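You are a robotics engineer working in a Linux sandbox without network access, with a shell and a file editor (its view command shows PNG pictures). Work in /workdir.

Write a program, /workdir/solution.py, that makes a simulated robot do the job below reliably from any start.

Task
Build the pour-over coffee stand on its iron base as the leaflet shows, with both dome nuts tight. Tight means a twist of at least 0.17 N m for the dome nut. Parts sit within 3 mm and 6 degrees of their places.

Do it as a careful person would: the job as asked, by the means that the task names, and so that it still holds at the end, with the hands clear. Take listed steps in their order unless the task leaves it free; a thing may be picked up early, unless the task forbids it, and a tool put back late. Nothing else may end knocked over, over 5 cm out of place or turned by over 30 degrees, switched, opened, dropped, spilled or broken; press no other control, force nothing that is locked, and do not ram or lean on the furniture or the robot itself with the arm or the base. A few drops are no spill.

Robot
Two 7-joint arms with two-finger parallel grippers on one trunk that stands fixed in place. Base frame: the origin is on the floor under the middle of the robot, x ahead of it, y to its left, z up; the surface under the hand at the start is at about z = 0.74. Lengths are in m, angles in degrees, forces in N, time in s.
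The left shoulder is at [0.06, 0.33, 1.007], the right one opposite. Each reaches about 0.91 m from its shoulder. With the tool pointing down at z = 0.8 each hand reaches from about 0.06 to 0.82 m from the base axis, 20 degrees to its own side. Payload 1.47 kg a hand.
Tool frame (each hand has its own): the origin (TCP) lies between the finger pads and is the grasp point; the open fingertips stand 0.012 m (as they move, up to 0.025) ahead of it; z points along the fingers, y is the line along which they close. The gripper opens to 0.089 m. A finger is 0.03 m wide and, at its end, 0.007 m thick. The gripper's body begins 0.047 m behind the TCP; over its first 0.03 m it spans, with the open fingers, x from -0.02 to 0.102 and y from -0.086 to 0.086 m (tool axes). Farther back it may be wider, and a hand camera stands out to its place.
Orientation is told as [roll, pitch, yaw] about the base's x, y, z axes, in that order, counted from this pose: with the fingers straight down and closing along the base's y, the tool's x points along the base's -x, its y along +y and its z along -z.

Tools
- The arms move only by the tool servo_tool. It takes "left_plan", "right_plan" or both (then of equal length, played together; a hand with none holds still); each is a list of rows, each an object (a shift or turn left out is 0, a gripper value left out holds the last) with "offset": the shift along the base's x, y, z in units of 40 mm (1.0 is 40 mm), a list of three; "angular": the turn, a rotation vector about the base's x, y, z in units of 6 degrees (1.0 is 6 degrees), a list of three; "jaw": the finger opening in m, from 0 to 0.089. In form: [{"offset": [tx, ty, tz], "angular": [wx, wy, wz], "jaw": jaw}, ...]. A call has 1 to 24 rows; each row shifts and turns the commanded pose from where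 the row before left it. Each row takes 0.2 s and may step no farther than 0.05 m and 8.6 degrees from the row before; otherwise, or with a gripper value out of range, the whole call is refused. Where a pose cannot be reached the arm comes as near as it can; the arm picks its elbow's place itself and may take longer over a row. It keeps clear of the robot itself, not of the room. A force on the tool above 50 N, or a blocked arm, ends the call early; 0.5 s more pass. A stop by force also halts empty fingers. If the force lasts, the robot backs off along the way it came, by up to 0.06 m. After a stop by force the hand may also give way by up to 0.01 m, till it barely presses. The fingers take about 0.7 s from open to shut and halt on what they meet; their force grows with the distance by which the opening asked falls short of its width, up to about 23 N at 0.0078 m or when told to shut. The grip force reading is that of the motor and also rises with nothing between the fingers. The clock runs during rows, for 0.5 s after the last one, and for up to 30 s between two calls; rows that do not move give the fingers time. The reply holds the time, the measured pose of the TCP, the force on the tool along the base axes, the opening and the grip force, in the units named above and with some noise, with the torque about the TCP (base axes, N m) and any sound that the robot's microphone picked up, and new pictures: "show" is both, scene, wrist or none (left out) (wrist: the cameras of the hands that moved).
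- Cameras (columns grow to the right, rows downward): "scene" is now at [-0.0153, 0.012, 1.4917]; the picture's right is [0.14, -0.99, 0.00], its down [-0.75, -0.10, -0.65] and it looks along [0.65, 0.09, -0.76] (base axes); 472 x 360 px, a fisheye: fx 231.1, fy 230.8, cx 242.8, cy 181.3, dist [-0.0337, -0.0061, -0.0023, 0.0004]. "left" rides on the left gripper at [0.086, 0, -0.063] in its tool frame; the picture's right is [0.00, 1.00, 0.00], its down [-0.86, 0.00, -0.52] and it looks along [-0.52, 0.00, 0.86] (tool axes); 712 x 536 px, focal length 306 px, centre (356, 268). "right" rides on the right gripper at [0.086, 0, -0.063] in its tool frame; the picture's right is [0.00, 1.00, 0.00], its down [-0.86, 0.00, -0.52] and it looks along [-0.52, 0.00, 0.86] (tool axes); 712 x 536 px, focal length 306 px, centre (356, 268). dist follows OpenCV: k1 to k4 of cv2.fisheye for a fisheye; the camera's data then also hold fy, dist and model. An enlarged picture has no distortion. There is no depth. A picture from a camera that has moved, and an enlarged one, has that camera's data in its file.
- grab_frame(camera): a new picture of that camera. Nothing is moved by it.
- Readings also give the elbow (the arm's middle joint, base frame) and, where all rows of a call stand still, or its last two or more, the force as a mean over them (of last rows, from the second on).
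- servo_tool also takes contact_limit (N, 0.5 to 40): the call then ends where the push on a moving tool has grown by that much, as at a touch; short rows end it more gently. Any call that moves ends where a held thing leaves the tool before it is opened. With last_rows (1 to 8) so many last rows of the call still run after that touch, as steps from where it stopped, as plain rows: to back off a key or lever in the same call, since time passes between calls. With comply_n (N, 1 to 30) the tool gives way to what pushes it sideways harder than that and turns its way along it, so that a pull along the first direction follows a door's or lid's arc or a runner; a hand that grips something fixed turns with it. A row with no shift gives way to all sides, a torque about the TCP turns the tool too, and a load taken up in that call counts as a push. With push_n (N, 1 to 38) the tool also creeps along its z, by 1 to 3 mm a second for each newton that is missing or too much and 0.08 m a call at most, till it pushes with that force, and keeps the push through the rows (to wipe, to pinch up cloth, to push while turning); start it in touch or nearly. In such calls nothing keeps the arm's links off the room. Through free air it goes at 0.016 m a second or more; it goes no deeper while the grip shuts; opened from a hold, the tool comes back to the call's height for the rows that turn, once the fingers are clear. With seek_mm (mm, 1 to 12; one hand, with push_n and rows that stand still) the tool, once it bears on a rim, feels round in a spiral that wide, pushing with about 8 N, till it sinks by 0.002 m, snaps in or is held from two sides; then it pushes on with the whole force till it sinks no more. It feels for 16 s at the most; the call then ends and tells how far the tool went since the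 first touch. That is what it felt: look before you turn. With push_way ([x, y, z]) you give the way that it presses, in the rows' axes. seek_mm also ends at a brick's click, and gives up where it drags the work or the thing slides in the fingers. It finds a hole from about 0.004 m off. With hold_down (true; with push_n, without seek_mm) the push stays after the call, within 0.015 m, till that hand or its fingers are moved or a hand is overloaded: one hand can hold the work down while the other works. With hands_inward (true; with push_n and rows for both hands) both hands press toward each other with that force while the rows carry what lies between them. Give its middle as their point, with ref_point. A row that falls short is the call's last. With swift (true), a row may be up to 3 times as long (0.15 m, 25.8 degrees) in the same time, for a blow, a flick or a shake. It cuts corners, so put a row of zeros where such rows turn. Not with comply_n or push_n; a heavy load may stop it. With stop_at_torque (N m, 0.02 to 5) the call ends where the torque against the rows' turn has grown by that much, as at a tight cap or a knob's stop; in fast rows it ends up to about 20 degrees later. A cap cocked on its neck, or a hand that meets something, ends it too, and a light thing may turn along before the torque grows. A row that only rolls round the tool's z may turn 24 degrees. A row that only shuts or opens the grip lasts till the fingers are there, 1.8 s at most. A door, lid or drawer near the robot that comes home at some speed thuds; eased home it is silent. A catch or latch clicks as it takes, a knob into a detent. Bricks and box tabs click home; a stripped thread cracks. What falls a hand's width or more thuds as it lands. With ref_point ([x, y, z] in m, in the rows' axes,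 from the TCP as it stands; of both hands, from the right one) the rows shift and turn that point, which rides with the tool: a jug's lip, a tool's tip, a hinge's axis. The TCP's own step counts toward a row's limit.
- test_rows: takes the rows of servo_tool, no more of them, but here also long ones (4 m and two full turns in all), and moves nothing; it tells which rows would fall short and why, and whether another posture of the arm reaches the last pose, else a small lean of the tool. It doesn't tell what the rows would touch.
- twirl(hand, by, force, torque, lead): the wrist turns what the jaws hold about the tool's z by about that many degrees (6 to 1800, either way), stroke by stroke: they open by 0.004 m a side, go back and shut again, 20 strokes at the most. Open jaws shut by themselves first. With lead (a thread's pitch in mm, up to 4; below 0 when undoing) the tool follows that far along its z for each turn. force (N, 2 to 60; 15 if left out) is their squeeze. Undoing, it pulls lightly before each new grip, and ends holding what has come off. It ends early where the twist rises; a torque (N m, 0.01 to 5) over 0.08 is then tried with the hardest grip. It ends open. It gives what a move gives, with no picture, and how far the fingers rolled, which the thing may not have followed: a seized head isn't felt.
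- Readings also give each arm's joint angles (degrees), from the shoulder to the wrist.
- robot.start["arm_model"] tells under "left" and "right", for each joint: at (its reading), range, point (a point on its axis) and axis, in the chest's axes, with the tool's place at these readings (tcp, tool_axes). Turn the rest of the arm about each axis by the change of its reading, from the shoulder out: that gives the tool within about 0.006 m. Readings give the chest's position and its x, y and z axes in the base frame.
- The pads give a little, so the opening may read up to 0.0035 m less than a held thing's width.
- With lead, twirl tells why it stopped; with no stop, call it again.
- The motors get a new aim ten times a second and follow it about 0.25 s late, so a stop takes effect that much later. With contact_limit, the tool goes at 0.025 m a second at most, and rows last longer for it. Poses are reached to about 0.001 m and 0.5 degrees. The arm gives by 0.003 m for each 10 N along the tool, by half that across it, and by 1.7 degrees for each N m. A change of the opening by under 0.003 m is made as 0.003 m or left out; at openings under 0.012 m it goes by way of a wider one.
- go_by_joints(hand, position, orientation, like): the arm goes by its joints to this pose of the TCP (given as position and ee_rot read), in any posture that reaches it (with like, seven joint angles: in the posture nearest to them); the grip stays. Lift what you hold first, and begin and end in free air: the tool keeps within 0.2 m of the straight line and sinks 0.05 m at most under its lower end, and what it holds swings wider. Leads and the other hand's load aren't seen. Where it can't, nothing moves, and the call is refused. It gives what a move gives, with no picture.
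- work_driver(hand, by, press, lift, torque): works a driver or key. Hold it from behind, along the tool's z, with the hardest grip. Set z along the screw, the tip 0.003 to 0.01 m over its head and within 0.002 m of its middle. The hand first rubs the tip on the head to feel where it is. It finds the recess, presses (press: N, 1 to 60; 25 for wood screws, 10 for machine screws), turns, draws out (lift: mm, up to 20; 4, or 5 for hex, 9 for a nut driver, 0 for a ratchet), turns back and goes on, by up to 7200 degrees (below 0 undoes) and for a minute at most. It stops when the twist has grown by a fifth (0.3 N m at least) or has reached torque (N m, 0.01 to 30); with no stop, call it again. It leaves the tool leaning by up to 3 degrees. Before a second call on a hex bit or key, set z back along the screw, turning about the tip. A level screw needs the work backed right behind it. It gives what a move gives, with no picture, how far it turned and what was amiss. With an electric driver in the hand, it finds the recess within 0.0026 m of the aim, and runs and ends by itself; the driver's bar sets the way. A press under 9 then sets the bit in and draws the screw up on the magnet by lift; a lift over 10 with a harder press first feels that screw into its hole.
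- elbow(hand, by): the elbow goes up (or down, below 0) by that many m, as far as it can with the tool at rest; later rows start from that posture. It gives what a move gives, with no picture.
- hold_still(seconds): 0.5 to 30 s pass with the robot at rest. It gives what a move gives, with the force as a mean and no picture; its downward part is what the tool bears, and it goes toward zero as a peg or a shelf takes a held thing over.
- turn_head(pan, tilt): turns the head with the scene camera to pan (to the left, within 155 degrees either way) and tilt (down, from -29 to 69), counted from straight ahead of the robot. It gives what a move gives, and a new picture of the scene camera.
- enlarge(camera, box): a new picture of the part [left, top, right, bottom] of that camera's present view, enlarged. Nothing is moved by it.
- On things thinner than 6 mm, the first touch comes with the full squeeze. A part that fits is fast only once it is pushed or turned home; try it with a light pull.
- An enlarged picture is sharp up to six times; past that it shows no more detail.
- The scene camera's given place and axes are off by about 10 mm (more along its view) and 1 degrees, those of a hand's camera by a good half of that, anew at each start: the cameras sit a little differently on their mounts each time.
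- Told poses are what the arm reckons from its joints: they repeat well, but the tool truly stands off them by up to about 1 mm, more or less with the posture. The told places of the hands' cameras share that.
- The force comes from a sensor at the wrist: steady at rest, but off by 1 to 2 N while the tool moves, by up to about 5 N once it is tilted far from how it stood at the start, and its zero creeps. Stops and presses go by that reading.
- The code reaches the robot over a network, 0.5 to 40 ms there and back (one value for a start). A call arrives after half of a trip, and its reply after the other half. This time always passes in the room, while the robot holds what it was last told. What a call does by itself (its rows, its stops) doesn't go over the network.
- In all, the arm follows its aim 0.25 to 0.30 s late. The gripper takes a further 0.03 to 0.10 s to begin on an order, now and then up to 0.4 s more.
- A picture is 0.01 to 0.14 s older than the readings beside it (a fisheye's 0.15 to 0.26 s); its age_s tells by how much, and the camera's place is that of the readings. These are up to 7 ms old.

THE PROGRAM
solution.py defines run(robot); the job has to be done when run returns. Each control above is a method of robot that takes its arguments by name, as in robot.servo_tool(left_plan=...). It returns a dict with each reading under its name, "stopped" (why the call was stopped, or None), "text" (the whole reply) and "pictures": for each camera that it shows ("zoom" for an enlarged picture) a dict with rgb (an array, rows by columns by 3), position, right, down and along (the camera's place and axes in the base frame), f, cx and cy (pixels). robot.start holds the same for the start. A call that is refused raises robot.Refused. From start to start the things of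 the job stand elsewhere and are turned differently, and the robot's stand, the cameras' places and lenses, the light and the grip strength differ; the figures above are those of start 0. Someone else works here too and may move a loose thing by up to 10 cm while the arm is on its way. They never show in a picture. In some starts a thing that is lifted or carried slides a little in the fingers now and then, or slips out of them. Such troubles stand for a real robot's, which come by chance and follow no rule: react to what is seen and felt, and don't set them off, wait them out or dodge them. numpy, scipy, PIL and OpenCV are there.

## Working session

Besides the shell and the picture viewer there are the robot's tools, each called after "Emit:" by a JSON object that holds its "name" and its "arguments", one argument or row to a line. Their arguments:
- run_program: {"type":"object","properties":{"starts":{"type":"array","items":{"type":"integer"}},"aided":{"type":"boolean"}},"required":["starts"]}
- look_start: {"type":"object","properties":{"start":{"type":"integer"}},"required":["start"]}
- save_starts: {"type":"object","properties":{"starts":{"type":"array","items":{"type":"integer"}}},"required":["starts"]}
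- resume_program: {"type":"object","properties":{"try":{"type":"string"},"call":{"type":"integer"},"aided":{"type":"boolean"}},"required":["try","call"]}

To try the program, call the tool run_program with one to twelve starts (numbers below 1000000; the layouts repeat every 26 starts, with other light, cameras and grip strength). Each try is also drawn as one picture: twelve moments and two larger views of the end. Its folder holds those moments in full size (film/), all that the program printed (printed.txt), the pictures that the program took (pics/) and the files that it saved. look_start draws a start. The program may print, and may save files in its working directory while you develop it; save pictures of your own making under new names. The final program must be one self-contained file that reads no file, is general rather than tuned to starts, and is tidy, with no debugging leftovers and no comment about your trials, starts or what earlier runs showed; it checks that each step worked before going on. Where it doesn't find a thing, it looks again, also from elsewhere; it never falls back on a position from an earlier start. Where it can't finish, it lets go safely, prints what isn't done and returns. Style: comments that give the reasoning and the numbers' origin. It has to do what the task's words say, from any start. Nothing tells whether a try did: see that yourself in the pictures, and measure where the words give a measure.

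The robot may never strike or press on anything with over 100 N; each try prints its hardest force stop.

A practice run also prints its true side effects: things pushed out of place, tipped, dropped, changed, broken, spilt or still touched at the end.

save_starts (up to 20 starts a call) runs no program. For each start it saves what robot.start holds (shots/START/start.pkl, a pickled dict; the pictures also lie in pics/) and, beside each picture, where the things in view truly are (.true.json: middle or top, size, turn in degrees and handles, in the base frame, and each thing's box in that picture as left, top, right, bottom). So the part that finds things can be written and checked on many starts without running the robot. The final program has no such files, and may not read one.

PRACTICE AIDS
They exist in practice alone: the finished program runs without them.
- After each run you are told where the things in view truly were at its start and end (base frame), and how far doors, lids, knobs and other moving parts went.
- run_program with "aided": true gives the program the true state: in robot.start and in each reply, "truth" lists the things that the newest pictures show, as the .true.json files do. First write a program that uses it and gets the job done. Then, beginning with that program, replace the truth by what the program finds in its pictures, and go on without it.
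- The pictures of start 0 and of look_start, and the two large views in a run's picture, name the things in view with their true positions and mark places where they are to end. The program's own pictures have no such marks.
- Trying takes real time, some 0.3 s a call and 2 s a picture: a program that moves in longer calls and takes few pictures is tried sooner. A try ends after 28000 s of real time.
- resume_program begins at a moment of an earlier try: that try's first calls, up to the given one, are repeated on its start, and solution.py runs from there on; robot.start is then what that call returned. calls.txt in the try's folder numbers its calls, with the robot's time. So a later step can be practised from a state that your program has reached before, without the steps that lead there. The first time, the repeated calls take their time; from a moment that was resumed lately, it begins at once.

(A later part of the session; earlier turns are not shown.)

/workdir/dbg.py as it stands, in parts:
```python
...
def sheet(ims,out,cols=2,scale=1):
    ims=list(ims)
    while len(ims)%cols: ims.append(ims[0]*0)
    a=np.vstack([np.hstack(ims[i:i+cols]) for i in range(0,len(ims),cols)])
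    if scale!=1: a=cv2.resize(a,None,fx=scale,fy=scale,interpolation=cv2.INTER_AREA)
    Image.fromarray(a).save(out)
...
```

Emit:
{"name": "run_program", "arguments": {
  "starts": [364120,374813,385480,396173,406866,417559]
}}

```text
start 364120: the program ran to its end; ended at 845 s after 384 calls; force stops 0; side effects: none; picture: runs/059_start364120/film.png
truly, at the start (base frame, m): iron stand base middle [0.652, -0.057, 0.759], turned -93.0 degrees; walnut post middle [0.763, 0.074, 0.814], turned -93.0 degrees; walnut post middle [0.76, 0.014, 0.814], turned -93.0 degrees; glass beaker middle [0.444, 0.121, 0.786], turned 40.0 degrees; brass bridge middle [0.531, -0.095, 0.758], turned -102.0 degrees; teal dripper middle [0.531, -0.292, 0.773], turned -165.0 degrees; mesh filter middle [0.664, -0.25, 0.772], turned 75.0 degrees; dome nut middle [0.602, 0.135, 0.75], turned -119.0 degrees; dome nut middle [0.519, 0.068, 0.75], turned 105.0 degrees; crank grip middle [0.565, -0.388, 0.758], turned -90.0 degrees; crank nut middle [0.645, -0.378, 0.749], turned -90.0 degrees; bridge rest middle [0.531, -0.095, 0.747], turned -102.0 degrees; crank spacer middle [0.645, -0.435, 0.744], turned -90.0 degrees; spoked bearing ring middle [0.725, -0.398, 0.75], turned -90.0 degrees; mill crank middle [0.565, -0.491, 0.751], turned -90.0 degrees; grind setting ring middle [0.645, -0.5, 0.75], turned -90.0 degrees
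truly, at the end (base frame, m): iron stand base middle [0.652, -0.057, 0.759], turned -93.0 degrees; walnut post middle [0.649, -0.133, 0.82], turned -4.0 degrees; walnut post middle [0.656, 0.019, 0.82], turned -95.0 degrees; glass beaker middle [0.653, -0.056, 0.8], turned 21.0 degrees; brass bridge middle [0.652, -0.056, 0.87], turned -92.0 degrees; teal dripper middle [0.652, -0.057, 0.895], turned -121.0 degrees; mesh filter middle [0.652, -0.057, 0.91], turned 72.0 degrees; dome nut middle [0.656, 0.019, 0.884], turned -162.0 degrees; dome nut middle [0.649, -0.133, 0.884], turned 61.0 degrees; brown carton back bottom flap middle [0.436, 0.57, 0.751], turned to 0.0 degrees (shut 90.0, open 0.0); brown carton front bottom flap middle [0.436, 0.71, 0.742], turned to 0.0 degrees (shut 90.0, open 0.0); brown carton left bottom flap middle [0.44, 0.74, 0.748], turned to 0.0 degrees (shut 90.0, open 0.0); brown carton back wall middle [0.525, 0.57, 0.751], turned to 178.0 degrees (shut 90.0, open 0.0); brown carton left wall middle [0.525, 0.74, 0.748], turned to 2.0 degrees (shut 90.0, open 0.0); ring burr middle [0.56, -0.728, 0.75], turned -90.0 degrees; mill crank middle [0.565, -0.491, 0.751], turned -90.0 degrees
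truly, parts that move: brown carton right top flap turns from 90 (shut) to 0 (open) degrees: -0 at the start, -0 to -0 on the way, -0 at the end; brown carton right wall turns from 90 (shut) to 0 (open) degrees: 2 at the start, 2 to 2 on the way, 2 at the end; brown carton back top flap turns from 90 (shut) to 0 (open) degrees: 0 at the start, 0 to 0 on the way, 0 at the end; brown carton back bottom flap turns from 90 (shut) to 0 (open) degrees: 0 at the start, 0 to 0 on the way, 0 at the end; brown carton right bottom flap turns from 90 (shut) to 0 (open) degrees: -0 at the start, -0 to -0 on the way, -0 at the end; brown carton front bottom flap turns from 90 (shut) to 0 (open) degrees: 0 at the start, 0 to 0 on the way, 0 at the end; brown carton left bottom flap turns from 90 (shut) to 0 (open) degrees: 0 at the start, 0 to 0 on the way, 0 at the end; brown carton back wall turns from 90 (shut) to 0 (open) degrees: 178 at the start, 178 to 178 on the way, 178 at the end
Fitting the beaker: the beaker is not where it was.
The stand is built.

start 374813: the program ran to its end; ended at 812 s after 349 calls; force stops 0; side effects: none; picture: runs/059_start374813/film.png
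truly, at the start (base frame, m): iron stand base middle [0.659, -0.032, 0.759], turned -98.0 degrees; walnut post middle [0.773, -0.002, 0.814], turned -94.0 degrees; walnut post middle [0.769, -0.062, 0.814], turned -94.0 degrees; glass beaker middle [0.637, 0.175, 0.786], turned -141.0 degrees; brass bridge middle [0.528, -0.051, 0.758], turned -87.0 degrees; teal dripper middle [0.609, -0.239, 0.773], turned -19.0 degrees; mesh filter middle [0.734, -0.21, 0.772], turned -89.0 degrees; dome nut middle [0.73, 0.234, 0.75], turned -173.0 degrees; dome nut middle [0.454, -0.192, 0.75], turned -74.0 degrees; crank grip middle [0.565, -0.338, 0.758], turned -90.0 degrees; bridge rest middle [0.528, -0.051, 0.747], turned -87.0 degrees; crank nut middle [0.645, -0.328, 0.749], turned -90.0 degrees; mill crank middle [0.565, -0.441, 0.751], turned -90.0 degrees; crank spacer middle [0.645, -0.385, 0.744], turned -90.0 degrees; grind setting ring middle [0.645, -0.45, 0.75], turned -90.0 degrees; spoked bearing ring middle [0.725, -0.348, 0.75], turned -90.0 degrees
truly, at the end (base frame, m): iron stand base middle [0.659, -0.032, 0.759], turned -98.0 degrees; walnut post middle [0.669, 0.043, 0.82], turned -100.0 degrees; walnut post middle [0.649, -0.108, 0.82], turned 170.0 degrees; glass beaker middle [0.659, -0.033, 0.8], turned 165.0 degrees; brass bridge middle [0.659, -0.032, 0.87], turned -98.0 degrees; teal dripper middle [0.658, -0.033, 0.895], turned 34.0 degrees; mesh filter middle [0.659, -0.033, 0.91], turned -68.0 degrees; dome nut middle [0.649, -0.108, 0.884], turned 169.0 degrees; dome nut middle [0.669, 0.043, 0.884], turned -77.0 degrees; brown carton back bottom flap middle [0.436, 0.62, 0.751], turned to 0.0 degrees (shut 90.0, open 0.0); brown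 carton front bottom flap middle [0.436, 0.76, 0.742], turned to 0.0 degrees (shut 90.0, open 0.0); brown carton back wall middle [0.525, 0.62, 0.751], turned to 178.0 degrees (shut 90.0, open 0.0); brown carton left bottom flap middle [0.44, 0.79, 0.748], turned to 0.0 degrees (shut 90.0, open 0.0); ring burr middle [0.56, -0.678, 0.75], turned -90.0 degrees; brown carton left wall middle [0.525, 0.79, 0.748], turned to 2.0 degrees (shut 90.0, open 0.0); brown carton back top flap middle [0.614, 0.62, 0.751], turned to 0.0 degrees (shut 90.0, open 0.0)
truly, parts that move: brown carton back bottom flap turns from 90 (shut) to 0 (open) degrees: 0 at the start, 0 to 0 on the way, 0 at the end; brown carton right bottom flap turns from 90 (shut) to 0 (open) degrees: -0 at the start, -0 to -0 on the way, -0 at the end; brown carton front bottom flap turns from 90 (shut) to 0 (open) degrees: 0 at the start, 0 to 0 on the way, 0 at the end; brown carton back wall turns from 90 (shut) to 0 (open) degrees: 178 at the start, 178 to 178 on the way, 178 at the end; brown carton left bottom flap turns from 90 (shut) to 0 (open) degrees: 0 at the start, 0 to 0 on the way, 0 at the end; brown carton right wall turns from 90 (shut) to 0 (open) degrees: 2 at the start, 2 to 2 on the way, 2 at the end; brown carton left wall turns from 90 (shut) to 0 (open) degrees: 2 at the start, 2 to 2 on the way, 2 at the end; brown carton back top flap turns from 90 (shut) to 0 (open) degrees: 0 at the start, 0 to 0 on the way, 0 at the end
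The stand is built.

start 385480: the program ran to its end; ended at 859 s after 385 calls; force stops 0; side effects: none; picture: runs/059_start385480/film.png
truly, at the start (base frame, m): iron stand base middle [0.651, 0.101, 0.759], turned -90.0 degrees; walnut post middle [0.76, 0.151, 0.814], turned -82.0 degrees; walnut post middle [0.769, 0.092, 0.814], turned -82.0 degrees; glass beaker middle [0.724, 0.27, 0.786], turned -31.0 degrees; brass bridge middle [0.527, 0.07, 0.758], turned -97.0 degrees; teal dripper middle [0.487, -0.107, 0.773], turned -38.0 degrees; mesh filter middle [0.727, -0.075, 0.772], turned 67.0 degrees; dome nut middle [0.572, 0.278, 0.75], turned -107.0 degrees; dome nut middle [0.532, 0.197, 0.75], turned 9.0 degrees; crank grip middle [0.565, -0.238, 0.758], turned -90.0 degrees; bridge rest middle [0.527, 0.07, 0.747], turned -97.0 degrees; crank nut middle [0.645, -0.228, 0.749], turned -90.0 degrees; mill crank middle [0.565, -0.341, 0.751], turned -90.0 degrees; crank spacer middle [0.645, -0.285, 0.744], turned -90.0 degrees; grind setting ring middle [0.645, -0.35, 0.75], turned -90.0 degrees; spoked bearing ring middle [0.725, -0.248, 0.75], turned -90.0 degrees
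truly, at the end (base frame, m): iron stand base middle [0.651, 0.101, 0.759], turned -90.0 degrees; walnut post middle [0.65, 0.025, 0.82], turned -2.0 degrees; walnut post middle [0.651, 0.177, 0.82], turned -93.0 degrees; glass beaker middle [0.651, 0.101, 0.8], turned -89.0 degrees; brass bridge middle [0.651, 0.101, 0.87], turned -90.0 degrees; teal dripper middle [0.651, 0.101, 0.895], turned -5.0 degrees; mesh filter middle [0.651, 0.1, 0.91], turned 53.0 degrees; dome nut middle [0.65, 0.025, 0.884], turned -159.0 degrees; dome nut middle [0.651, 0.177, 0.884], turned -82.0 degrees; brown carton back bottom flap middle [0.436, 0.72, 0.751], turned to 0.0 degrees (shut 90.0, open 0.0); brown carton back wall middle [0.525, 0.72, 0.751], turned to 178.0 degrees (shut 90.0, open 0.0); ring burr middle [0.56, -0.578, 0.75], turned -90.0 degrees; red tape gun middle [0.569, 0.504, 0.769], turned 10.0 degrees; grounds drawer middle [0.597, -0.675, 0.762], turned -90.0 degrees; brown carton front bottom flap middle [0.436, 0.86, 0.742], turned to 0.0 degrees (shut 90.0, open 0.0); brown carton left bottom flap middle [0.44, 0.89, 0.748], turned to 0.0 degrees (shut 90.0, open 0.0)
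truly, parts that move: brown carton back bottom flap turns from 90 (shut) to 0 (open) degrees: 0 at the start, 0 to 0 on the way, 0 at the end; brown carton back wall turns from 90 (shut) to 0 (open) degrees: 178 at the start, 178 to 178 on the way, 178 at the end; brown carton front bottom flap turns from 90 (shut) to 0 (open) degrees: 0 at the start, 0 to 0 on the way, 0 at the end; brown carton left bottom flap turns from 90 (shut) to 0 (open) degrees: 0 at the start, 0 to 0 on the way, 0 at the end; brown carton right top flap turns from 90 (shut) to 0 (open) degrees: -0 at the start, -0 to -0 on the way, -0 at the end; brown carton back top flap turns from 90 (shut) to 0 (open) degrees: 0 at the start, 0 to 0 on the way, 0 at the end; brown carton right bottom flap turns from 90 (shut) to 0 (open) degrees: -0 at the start, -0 to -0 on the way, -0 at the end; brown carton right wall turns from 90 (shut) to 0 (open) degrees: 2 at the start, 2 to 2 on the way, 2 at the end
Fitting the filter: a part slipped out of the right hand.
The stand is built.

start 396173: the program ran to its end; ended at 181 s after 142 calls; force stops 0; side effects: none; picture: runs/059_start396173/film.png
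truly, at the start (base frame, m): iron stand base middle [0.657, -0.051, 0.759], turned 86.0 degrees; walnut post middle [0.773, -0.002, 0.814], turned -95.0 degrees; walnut post middle [0.768, -0.062, 0.814], turned -95.0 degrees; glass beaker middle [0.705, 0.12, 0.786], turned 126.0 degrees; brass bridge middle [0.536, -0.107, 0.758], turned -82.0 degrees; teal dripper middle [0.526, -0.285, 0.773], turned -166.0 degrees; mesh filter middle [0.722, -0.227, 0.772], turned -105.0 degrees; dome nut middle [0.443, -0.024, 0.75], turned 47.0 degrees; dome nut middle [0.472, 0.128, 0.75], turned -30.0 degrees; crank grip middle [0.565, -0.388, 0.758], turned -90.0 degrees; crank nut middle [0.645, -0.378, 0.749], turned -90.0 degrees; mill crank middle [0.565, -0.491, 0.751], turned -90.0 degrees; crank spacer middle [0.645, -0.435, 0.744], turned -90.0 degrees; grind setting ring middle [0.645, -0.5, 0.75], turned -90.0 degrees; bridge rest middle [0.536, -0.107, 0.747], turned -82.0 degrees; spoked bearing ring middle [0.725, -0.398, 0.75], turned -90.0 degrees
truly, at the end (base frame, m): iron stand base middle [0.657, -0.051, 0.759], turned 86.0 degrees; walnut post middle [0.773, -0.002, 0.814], turned -95.0 degrees; walnut post middle [0.768, -0.062, 0.814], turned -95.0 degrees; glass beaker middle [0.705, 0.12, 0.786], turned 126.0 degrees; brass bridge middle [0.536, -0.107, 0.758], turned -82.0 degrees; teal dripper middle [0.526, -0.285, 0.773], turned -166.0 degrees; mesh filter middle [0.722, -0.227, 0.772], turned -105.0 degrees; dome nut middle [0.443, -0.024, 0.75], turned 47.0 degrees; dome nut middle [0.472, 0.128, 0.75], turned -30.0 degrees; brown carton back bottom flap middle [0.436, 0.57, 0.751], turned to 0.0 degrees (shut 90.0, open 0.0); brown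 carton right bottom flap middle [0.44, 0.54, 0.744], turned to -0.0 degrees (shut 90.0, open 0.0); brown carton front bottom flap middle [0.436, 0.71, 0.742], turned to 0.0 degrees (shut 90.0, open 0.0); brown carton left bottom flap middle [0.44, 0.74, 0.748], turned to 0.0 degrees (shut 90.0, open 0.0); brown carton back wall middle [0.525, 0.57, 0.751], turned to 178.0 degrees (shut 90.0, open 0.0); brown carton right wall middle [0.525, 0.54, 0.744], turned to 2.0 degrees (shut 90.0, open 0.0); brown carton left wall middle [0.525, 0.74, 0.748], turned to 2.0 degrees (shut 90.0, open 0.0)
truly, parts that move: brown carton right top flap turns from 90 (shut) to 0 (open) degrees: -0 at the start, -0 to -0 on the way, -0 at the end; brown carton right wall turns from 90 (shut) to 0 (open) degrees: 2 at the start, 2 to 2 on the way, 2 at the end; brown carton back top flap turns from 90 (shut) to 0 (open) degrees: 0 at the start, 0 to 0 on the way, 0 at the end; brown carton back bottom flap turns from 90 (shut) to 0 (open) degrees: 0 at the start, 0 to 0 on the way, 0 at the end; brown carton right bottom flap turns from 90 (shut) to 0 (open) degrees: -0 at the start, -0 to -0 on the way, -0 at the end; brown carton front bottom flap turns from 90 (shut) to 0 (open) degrees: 0 at the start, 0 to 0 on the way, 0 at the end; brown carton left bottom flap turns from 90 (shut) to 0 (open) degrees: 0 at the start, 0 to 0 on the way, 0 at the end; brown carton back wall turns from 90 (shut) to 0 (open) degrees: 178 at the start, 178 to 178 on the way, 178 at the end
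Looking round: a beaker is missing.
Looking round: a post is missing.
Looking round: a beaker is missing.
Giving up: the parts were not all found.
Not in place: dripper, filter, bridge, post, post, beaker, nut, nut.

start 406866: the program ran to its end; ended at 755 s after 323 calls; force stops 0; side effects: none; picture: runs/059_start406866/film.png
truly, at the start (base frame, m): iron stand base middle [0.661, 0.067, 0.759], turned -86.0 degrees; walnut post middle [0.768, 0.114, 0.814], turned -91.0 degrees; walnut post middle [0.767, 0.054, 0.814], turned -91.0 degrees; glass beaker middle [0.739, 0.267, 0.786], turned -27.0 degrees; brass bridge middle [0.539, -0.003, 0.758], turned -98.0 degrees; teal dripper middle [0.55, -0.172, 0.773], turned 19.0 degrees; mesh filter middle [0.7, -0.122, 0.772], turned -98.0 degrees; dome nut middle [0.44, 0.054, 0.75], turned 83.0 degrees; dome nut middle [0.537, 0.155, 0.75], turned -53.0 degrees; crank grip middle [0.565, -0.288, 0.758], turned -90.0 degrees; bridge rest middle [0.539, -0.003, 0.747], turned -98.0 degrees; red tape gun middle [0.569, 0.454, 0.769], turned 10.0 degrees; crank nut middle [0.645, -0.278, 0.749], turned -90.0 degrees; mill crank middle [0.565, -0.391, 0.751], turned -90.0 degrees; crank spacer middle [0.645, -0.335, 0.744], turned -90.0 degrees; grind setting ring middle [0.645, -0.4, 0.75], turned -90.0 degrees
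truly, at the end (base frame, m): iron stand base middle [0.661, 0.067, 0.759], turned -86.0 degrees; walnut post middle [0.667, -0.009, 0.82], turned -87.0 degrees; walnut post middle [0.655, 0.143, 0.82], turned -88.0 degrees; glass beaker middle [0.661, 0.067, 0.8], turned -85.0 degrees; brass bridge middle [0.661, 0.067, 0.87], turned -85.0 degrees; teal dripper middle [0.661, 0.068, 0.895], turned 26.0 degrees; mesh filter middle [0.661, 0.067, 0.91], turned -107.0 degrees; dome nut middle [0.667, -0.009, 0.884], turned 47.0 degrees; dome nut middle [0.655, 0.143, 0.884], turned -28.0 degrees; brown carton back bottom flap middle [0.436, 0.67, 0.751], turned to 0.0 degrees (shut 90.0, open 0.0); brown carton back wall middle [0.525, 0.67, 0.751], turned to 178.0 degrees (shut 90.0, open 0.0); brown carton front bottom flap middle [0.436, 0.81, 0.742], turned to 0.0 degrees (shut 90.0, open 0.0); ring burr middle [0.56, -0.628, 0.75], turned -90.0 degrees; brown carton left bottom flap middle [0.44, 0.84, 0.748], turned to 0.0 degrees (shut 90.0, open 0.0); grounds drawer middle [0.597, -0.725, 0.762], turned -90.0 degrees; brown carton back top flap middle [0.614, 0.67, 0.751], turned to 0.0 degrees (shut 90.0, open 0.0)
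truly, parts that move: brown carton back bottom flap turns from 90 (shut) to 0 (open) degrees: 0 at the start, 0 to 0 on the way, 0 at the end; brown carton right bottom flap turns from 90 (shut) to 0 (open) degrees: -0 at the start, -0 to -0 on the way, -0 at the end; brown carton back wall turns from 90 (shut) to 0 (open) degrees: 178 at the start, 178 to 178 on the way, 178 at the end; brown carton right wall turns from 90 (shut) to 0 (open) degrees: 2 at the start, 2 to 2 on the way, 2 at the end; brown carton front bottom flap turns from 90 (shut) to 0 (open) degrees: 0 at the start, 0 to 0 on the way, 0 at the end; brown carton left bottom flap turns from 90 (shut) to 0 (open) degrees: 0 at the start, 0 to 0 on the way, 0 at the end; brown carton right top flap turns from 90 (shut) to 0 (open) degrees: -0 at the start, -0 to -0 on the way, -0 at the end; brown carton back top flap turns from 90 (shut) to 0 (open) degrees: 0 at the start, 0 to 0 on the way, 0 at the end
The stand is built.

start 417559: the program ran to its end; ended at 753 s after 325 calls; force stops 0; side effects: none; picture: runs/059_start417559/film.png
truly, at the start (base frame, m): iron stand base middle [0.653, 0.02, 0.759], turned -96.0 degrees; walnut post middle [0.757, 0.073, 0.814], turned -89.0 degrees; walnut post middle [0.758, 0.013, 0.814], turned -89.0 degrees; glass beaker middle [0.669, 0.267, 0.786], turned 60.0 degrees; brass bridge middle [0.542, 0.015, 0.758], turned -90.0 degrees; teal dripper middle [0.605, -0.165, 0.773], turned 149.0 degrees; mesh filter middle [0.747, -0.187, 0.772], turned -83.0 degrees; dome nut middle [0.55, 0.134, 0.75], turned -146.0 degrees; dome nut middle [0.459, -0.032, 0.75], turned 72.0 degrees; bridge rest middle [0.542, 0.015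, 0.747], turned -90.0 degrees; crank grip middle [0.565, -0.288, 0.758], turned -90.0 degrees; crank nut middle [0.645, -0.278, 0.749], turned -90.0 degrees; mill crank middle [0.565, -0.391, 0.751], turned -90.0 degrees; crank spacer middle [0.645, -0.335, 0.744], turned -90.0 degrees; post holder middle [0.757, 0.043, 0.756], turned -89.0 degrees; grind setting ring middle [0.645, -0.4, 0.75], turned -90.0 degrees
truly, at the end (base frame, m): iron stand base middle [0.653, 0.02, 0.759], turned -96.0 degrees; walnut post middle [0.645, -0.055, 0.82], turned -7.0 degrees; walnut post middle [0.661, 0.095, 0.82], turned -98.0 degrees; glass beaker middle [0.653, 0.02, 0.8], turned -6.0 degrees; brass bridge middle [0.653, 0.02, 0.87], turned -96.0 degrees; teal dripper middle [0.652, 0.02, 0.895], turned 173.0 degrees; mesh filter middle [0.652, 0.019, 0.91], turned -59.0 degrees; dome nut middle [0.661, 0.095, 0.884], turned 156.0 degrees; dome nut middle [0.645, -0.055, 0.884], turned 41.0 degrees; brown carton back bottom flap middle [0.436, 0.67, 0.751], turned to 0.0 degrees (shut 90.0, open 0.0); brown carton back wall middle [0.525, 0.67, 0.751], turned to 178.0 degrees (shut 90.0, open 0.0); brown carton front bottom flap middle [0.436, 0.81, 0.742], turned to 0.0 degrees (shut 90.0, open 0.0); ring burr middle [0.56, -0.628, 0.75], turned -90.0 degrees; brown carton left bottom flap middle [0.44, 0.84, 0.748], turned to 0.0 degrees (shut 90.0, open 0.0); grounds drawer middle [0.597, -0.725, 0.762], turned -90.0 degrees; brown carton back top flap middle [0.614, 0.67, 0.751], turned to 0.0 degrees (shut 90.0, open 0.0)
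truly, parts that move: brown carton back bottom flap turns from 90 (shut) to 0 (open) degrees: 0 at the start, 0 to 0 on the way, 0 at the end; brown carton back wall turns from 90 (shut) to 0 (open) degrees: 178 at the start, 178 to 178 on the way, 178 at the end; brown carton front bottom flap turns from 90 (shut) to 0 (open) degrees: 0 at the start, 0 to 0 on the way, 0 at the end; brown carton left bottom flap turns from 90 (shut) to 0 (open) degrees: 0 at the start, 0 to 0 on the way, 0 at the end; brown carton back top flap turns from 90 (shut) to 0 (open) degrees: 0 at the start, 0 to 0 on the way, 0 at the end; brown carton right top flap turns from 90 (shut) to 0 (open) degrees: -0 at the start, -0 to -0 on the way, -0 at the end; brown carton right wall turns from 90 (shut) to 0 (open) degrees: 2 at the start, 2 to 2 on the way, 2 at the end; brown carton right bottom flap turns from 90 (shut) to 0 (open) degrees: -0 at the start, -0 to -0 on the way, -0 at the end
The stand is built.
```

View /workdir/runs/058_start353427/film.png

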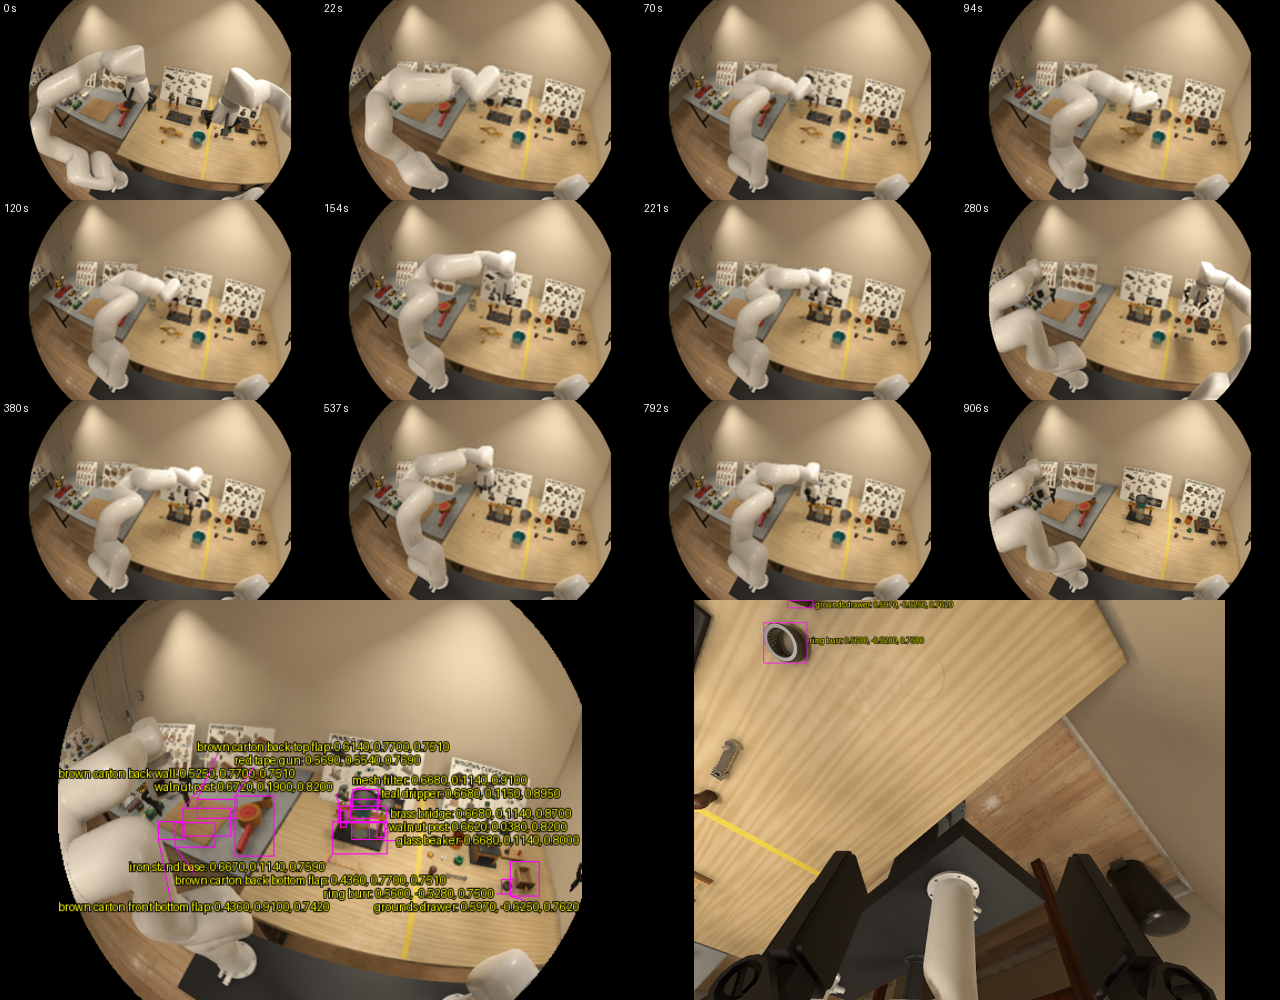

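```bash
cd /workdir && cat src/e_find.py && ls runs/059_start396173/pics | grep png | tr '\n' ' ' && python3 - <<'E'
from dbg import *
fs=sorted(glob.glob('runs/059_start396173/pics/*.png'))
fs=[f for f in fs if 'scene' not in f and not f.split('/')[-1].startswith('000')]
sheet([np.array(Image.open(f).convert('RGB')) for f in fs[:14]],'tmp/a.png',4,0.6)
E
```

```text
# ---------------------------------------------------------------- finding the parts

class Thing:
    """A part and where it was last seen."""

    def __init__(self, kind, pose):
        self.kind, self.pose = kind, pose

    @property
    def shape(self):
        return shape_at(self.kind, self.pose)

    def bodies(self, pose=None):
        pose = self.pose if pose is None else pose
        return [apply(pose, piece.corners) for piece in self.shape if piece.solid]

    def corners(self, pose=None):
        return np.vstack(self.bodies(pose))

    def gap(self, points, least=20 * MM):
        """The distance from the points to the part, if under least; below 0 inside it."""
        points = apply(inverse(self.pose), points)
        for low, high, planes in facets(self.kind):
            near = points[((points > low - least) & (points < high + least)).all(1)]
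            least = (near @ planes[:, :3].T + planes[:, 3]).max(1).min(initial=least)
        return least

    def covers(self, place):
        """Whether the place (x, y) lies within the part's outline, seen from above."""
        return any(outside(cv2.convexHull(np.float32(body[:, :2]))[:, 0], np.array([place]))[0] < 5 * MM
                   for body in self.bodies())


# For each kind, in the order of the search: how many there are, the foot's height over the table
# where it is laid out, the cue, heights (mm) and size of the patch that gives it away, how far
# that patch may lie from its middle, the turn after which it looks the same, the least support
# that a true sighting has, and its lean when it lies on its side (the flat ones don't).
Kind = namedtuple('Kind', 'count foot cue heights size slack period support lying')
KINDS = {
    'base': Kind(1, 0, DARK, (14,), 170 * MM, 60 * MM, 180, 0.55, None),
    'dripper': Kind(1, 0, GREEN, (62,), 80 * MM, 24 * MM, 0, 0.5, 76),
    'filter': Kind(1, 0, DARK, (60,), 80 * MM, 24 * MM, 0, 0.45, 69.5),
    'bridge': Kind(1, 14 * MM, BRASS, (20,), 70 * MM, 50 * MM, 180, 0.5, None),
    'post': Kind(2, 8 * MM, WALNUT, (60, 85, 110), 22 * MM, 6 * MM, 90, 0.45, 90),
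    'beaker': Kind(1, 0, GLASS, (5, 30), 55 * MM, 36 * MM, 0, 0.45, 90),
    'nut': Kind(2, 0, BRASS, (12,), 24 * MM, 10 * MM, 0, 0.6, 90),
}
TABLE_AREA = (0.26, 0.88, -0.42, 0.48)  # as far as the hands reach
TABLE_FRONT = 0.33  # a little inside the table's front edge


def sightings(kind, views, table, area, others):
    """Fits of upright things of this kind in the area, apart from the others; the surest first."""
    facts, shape, found = KINDS[kind], SHAPES[kind], []
    yaws = np.arange(0, facts.period, 15 if kind == 'post' else 6) if facts.period else [0]
    seeds = blobs(views, facts.cue, table + MM * np.array(facts.heights), facts.size, area)
    seeds = [seed for seed in seeds if not any(other.covers(seed) for other in others)]
    for x, y in seeds[:4 if facts.period == 180 else 8]:
        guesses = [shift(x, y, table + facts.foot) @ spin(z=yaw) for yaw in yaws]
        near = watching(views, guesses[0][None, :3, 3])
        if near:
            _, pose = scan(shape, guesses, near, facts.slack, max(2 * MM, facts.slack / 14))[0]
            found.append(fit(shape, pose, near, spans=(4, 3, 2, 1.2, 0.7, 0.5)))
    distinct, taken = [], list(others)
    for seen in sorted(found, key=lambda seen: -seen.support):
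        if seen.count > 25 and not any(other.covers(seen.pose[:2, 3]) for other in taken):
            distinct.append(seen)
            taken.append(Thing(kind, seen.pose))
    return distinct


def own_area(views, table, base):
    """This job's part of the table: from the base out to the tape, the table's edge and the leaflet.

    Parts of other jobs lie beyond them, and one of these looks just like a dome nut.
    """
    x, y, colour = level_map(views, [table], TABLE_AREA)
    # Yellow tape and grey paper differ from the wood in saturation, each all along a line.
    foreign, (base_x, base_y) = abs(colour @ BRASS) > 0.15, base.pose[:2, 3]
    sides = y[0, foreign.mean(0) > 0.75]
    backs = x[foreign[:, abs(y[0] - base_y) < 0.1].mean(1) > 0.6, 0]
    return (TABLE_AREA[0], min(backs[backs > base_x + 0.1], default=TABLE_AREA[1]),
            max(sides[sides < base_y - 0.1], default=TABLE_AREA[2]),
            min(sides[sides > base_y + 0.1], default=TABLE_AREA[3]))


def middle(kind):
    """From a part's origin to half way up its axis."""
    return shift(z=Thing(kind, shift()).corners()[:, 2].max() / 2)


def lying(kind, step, propped=0):
    """The part's poses on its side, with its middle over the origin, for headings this far apart."""
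    if KINDS[kind].lying is None:
        return []
    pose = spin(y=KINDS[kind].lying - propped) @ inverse(middle(kind))
    return [shift(z=-Thing(kind, pose).corners()[:, 2].min()) @ spin(z=yaw) @ pose for yaw in range(0, 360, step)]


def likely_poses(part, views, table, area):
    """Slide the part over the area tile by tile, in each way that it can rest.

    It may be on the table or on the base's plate and ring (20 mm), or propped from one to the other.
    """
    period, tile, found = KINDS[part.kind].period, 0.12, []
    standing = [spin(z=heading(part.pose[:3, 0]) + yaw) for yaw in np.arange(-period / 2, period / 2 + 1, 15)]
    upturned = [middle(part.kind) @ spin(x=180) @ inverse(middle(part.kind))] * (part.kind in UPTURNED)
    ways = [standing] if part.kind == 'nut' else [standing, lying(part.kind, 10), lying(part.kind, 10, 22), upturned]
    for x, y in itertools.product(*(np.arange(low, high, tile) + tile / 2 for low, high in (area[:2], area[2:]))):
        near = watching(views, filled([block(45, 45, 0, 0)]) + [x, y, table])
        for poses in filter(None, ways):
            guesses = [shift(x, y, table + z) @ pose for z in (2 * MM, 20 * MM) for pose in poses]
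            step = (3 if part.kind == 'nut' else 5) * MM
            found += scan(shape_at(part.kind, poses[0]), guesses, near, tile / 2, step)[:2]
    return [pose for _, pose in sorted(found, key=lambda pair: -pair[0])[:40]]


def try_pose(kind, guess, views, first_views):
    """(merit, pose) for a part that rests about like the guess, perhaps aslant on something.

    What the first survey shows at that pose too is not the part, but a look-alike.
    """
    shape, half, corners = shape_at(kind, guess), middle(kind), Thing(kind, guess).corners()
    near = watching(views, corners)
    guesses = [shift(z=z * MM) @ guess @ half @ spin(x, y) @ inverse(half)
               for x, y, z in itertools.product((-7, 0, 7), (-12, 0, 12), (-10, 0, 10))]
    _, pose = scan(shape, guesses, near, 12 * MM, 3 * MM)[0]
    seen = fit(shape, pose, near, LOOSE, (5, 4, 3, 2, 1.2, 0.7, 0.5), shift(*(pose @ half)[:3, 3]))
    # From afar, a nut is too small and round to show a lean; it counts as upright till seen closely.
    if lean(seen.pose) < 25 or kind == 'nut':
        level = shift(*(seen.pose @ half)[:3, 3]) @ spin(z=heading(seen.pose[:3, 0])) @ inverse(half)
        level = fit(shape, level, near, UPRIGHT)
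        seen = level if kind == 'nut' or level.support > seen.support - 0.08 else seen
    before = fit(shape, seen.pose, watching(first_views, corners), (1,) * 6, (1.2, 0.7, 0.5))
    # One full view gives about a point for each millimetre of the part's length.
    few = 0.6 * np.ptp(corners, axis=0).max() / MM
    now, then = (found.support * found.count / (found.count + few) for found in (seen, before))
    return now - then / 2, seen.pose


def search(part, hints, views, first_views, table, area):
    """(merit, pose) for a part that was moved or has fallen: near one of the hints, or anywhere."""
    def best(guesses):
        return max((try_pose(part.kind, guess, views, first_views) for guess in guesses), key=lambda pair: pair[0])

    _, pose = best(hints + likely_poses(part, views, table, area))
    # On their sides, the post's wood and the beaker's glass look the same end for end.
    length = {'post': POST_WOOD, 'beaker': BEAKER_TOP}.get(part.kind)
    merit, pose = best([pose] + ([pose @ shift(z=length) @ spin(y=180)] if length and lean(pose) > 45 else []))
    return merit, shift(z=max(0, table - part.corners(pose)[:, 2].min())) @ pose


def tumbled(nut, views):
    """The best fit near a nut's last place: on its foot, on its side, or tipped onto its dome."""
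    half, fits = middle('nut'), []
    for angle in (0, 90, 110, 130, 150):
        guesses = [shift(*(nut.pose @ half)[:3, 3]) @ spin(z=yaw) @ spin(y=angle) @ inverse(half)
                   for yaw in range(0, 360 if angle else 1, 15)]
        fits += [fit(nut.shape, guess, views, NEAR, frame=shift(*(guess @ half)[:3, 3]))
                 for _, guess in scan(nut.shape, guesses, views, 8 * MM, MM)[:4]]
    return max(fits, key=lambda seen: seen.support)


# Where the left hand looks from (x, y, z, yaw, tilt); the right one mirrors it. The turns about
# two axes make the camera's place on the hand measurable, and together the views cover the table.
SURVEY = ((0.52, 0.08, 1.00, -180, 0), (0.62, 0.22, 0.98, -165, 0), (0.62, 0.06, 0.98, -90, 0),
          (0.62, 0.16, 0.98, 0, 0), (0.73, 0.02, 0.98, 0, 35), (0.72, 0.22, 0.98, 0, 35),
          (0.52, 0.14, 1.02, 0, 25))
PARK = (0.32, 0.62, 1.05, 45, 0)  # beyond the other hand's reach
# If something is not found, the hands look again from places that are shifted by this much.
NUDGES = ((0, 0, 0), (-0.07, 0.06, 0.04), (-0.12, -0.04, 0.02))


def station(arm, place, nudge=NUDGES[0]):
    x, y, z = np.add(place[:3], nudge)
    return hand(x, arm.sign * y, z, arm.sign * place[3], place[4])


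def refine_mount(arm, views):
    """Shift the camera's place so that the finger pads appear where they are."""
    shape = [solid(corners, DARK) for corners in finger_blocks(arm.opening, ((14.3, 1.5, 1.2, 38),))]
    shape += [solid(corners) for corners in finger_blocks(arm.opening + 3 * MM, ((18, 30, -1, 90),))]
    offsets = []
    for view in views:
        bare = copy.copy(view)
        bare.free = np.ones_like(view.free)
        seen = fit(shape, view.tool, [bare], (2, 2, 2, 0.01, 0.01, 0.01), spans=(2, 1.2, 0.8))
        if seen.support > 0.5:
            offsets.append(view.pose[:3, :3].T @ (view.tool - seen.pose)[:3, 3])
    if len(offsets) >= 3:
        arm.eye = arm.eye @ shift(*np.median(offsets, axis=0))


def survey(arm, nudge):
    """Look the table over, and calibrate the hand's camera from the pictures."""
    views = []
    for place in SURVEY:
        arm.swing(station(arm, place, nudge))
        views.append(arm.look())
    arm.swing(station(arm, PARK))
    correction = calibrate(views)
    if correction is None:
        raise Trouble(f'the {arm.side} camera shows too little to be calibrated')
    arm.eye = arm.eye @ correction
    for view in views:
        view.mount(arm.eye)
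    refine_mount(arm, views)
    for view in views:
        view.mount(arm.eye)
    return views
000_left.png 000_right.png 000_scene.png 006_left.png 009_left.png 013_left.png 016_left.png 020_left.png 023_left.png 027_left.png 033_right.png 036_right.png 040_right.png 043_right.png 047_right.png 050_right.png 054_right.png 060_left.png 063_left.png 067_left.png 070_left.png 074_left.png 077_left.png 081_left.png 087_right.png 091_right.png 094_right.png 098_right.png 101_right.png 105_right.png 108_right.png 114_left.png 117_left.png 121_left.png 124_left.png 127_left.png 131_left.png 134_left.png 140_right.png 143_right.png 146_right.png 150_right.png 153_right.png 156_right.png 160_right.png 
```

View /workdir/tmp/a.png

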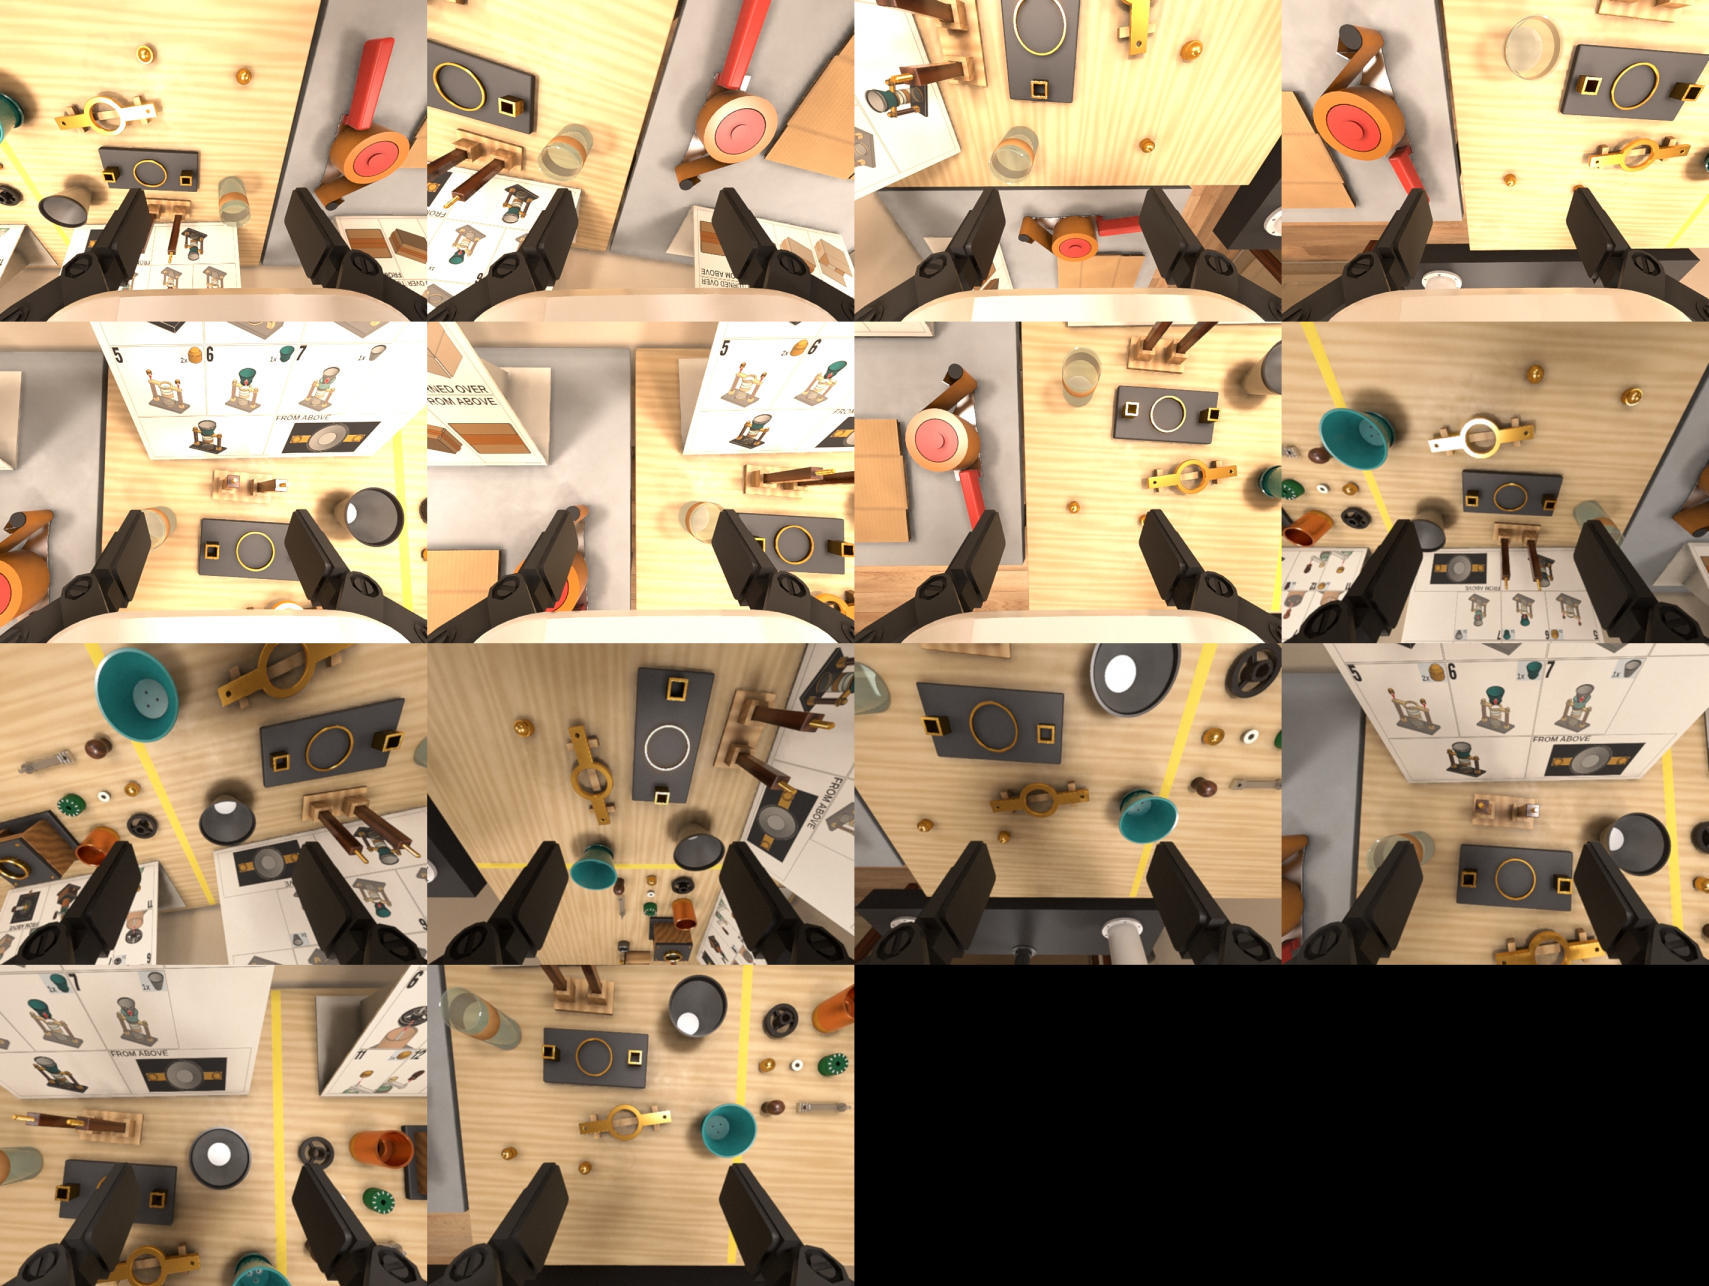

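```bash
cd /workdir && cat > tmp/ex.py <<'E'
import sys; sys.path.insert(0,'/workdir')
from dbg import *
import os
seen={}
for f in glob.glob('runs/*/pics/000_left.png')+glob.glob('runs/*/pics/000_right.png')+glob.glob('shots/*/pics/000_left.png')+glob.glob('shots/*/pics/000_right.png'):
    d=f.split('/')[1]; s=int(d.split('start')[-1]); side=f.split('_')[-1][:-4]
    if (s,side) in seen: continue
    a=np.array(Image.open(f).convert('RGB'))[:300].reshape(-1,3).astype(float)
    wood=a[(a[:,0]>a[:,2]*1.15)&(a[:,0]>90)]
    seen[s,side]=((wood[:,0]>=252).mean(),(wood[:,1]>=252).mean(),np.median(wood,axis=0))
r=sorted(seen.items(),key=lambda kv:-kv[1][0])
print(len(r))
for k,v in r[:14]: print(k,'R %.2f G %.2f'%v[:2],v[2])
print('darkest',[(k,v[2]) for k,v in sorted(seen.items(),key=lambda kv:kv[1][2][1])[:4]])
E
python3 tmp/ex.py; cat runs/059_start396173/pics/006_left.json
```

```text
60
(396173, 'left') R 0.60 G 0.07 [254. 219. 162.]
(10, 'right') R 0.47 G 0.06 [250. 213. 157.]
(396173, 'right') R 0.03 G 0.00 [222. 181. 131.]
(364120, 'right') R 0.02 G 0.00 [218. 174. 121.]
(84567, 'left') R 0.02 G 0.00 [214. 183. 138.]
(310681, 'left') R 0.01 G 0.00 [205. 168. 120.]
(7, 'left') R 0.01 G 0.00 [172. 141. 101.]
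(3, 'right') R 0.01 G 0.00 [214. 184. 134.]
(238204, 'left') R 0.01 G 0.00 [184. 152. 107.]
(216166, 'left') R 0.01 G 0.00 [170. 136.  97.]
(10, 'left') R 0.01 G 0.00 [213. 181. 135.]
(385480, 'left') R 0.01 G 0.00 [164. 133.  97.]
(353427, 'left') R 0.00 G 0.00 [186. 152. 109.]
(8, 'left') R 0.00 G 0.00 [160. 134.  94.]
darkest [((342734, 'left'), array([128., 104.,  73.])), ((0, 'left'), array([136., 108.,  77.])), ((2, 'left'), array([140., 111.,  82.])), ((406866, 'right'), array([135., 112.,  75.]))]
{"position": [0.4336, 0.0798, 1.0634], "right": [0.0004, 1.0, 0.0018], "down": [0.8557, -0.0013, 0.5176], "along": [0.5176, 0.0013, -0.8557], "f": 306.2, "cx": 356.0, "cy": 268.0, "age_s": 0.108}
```

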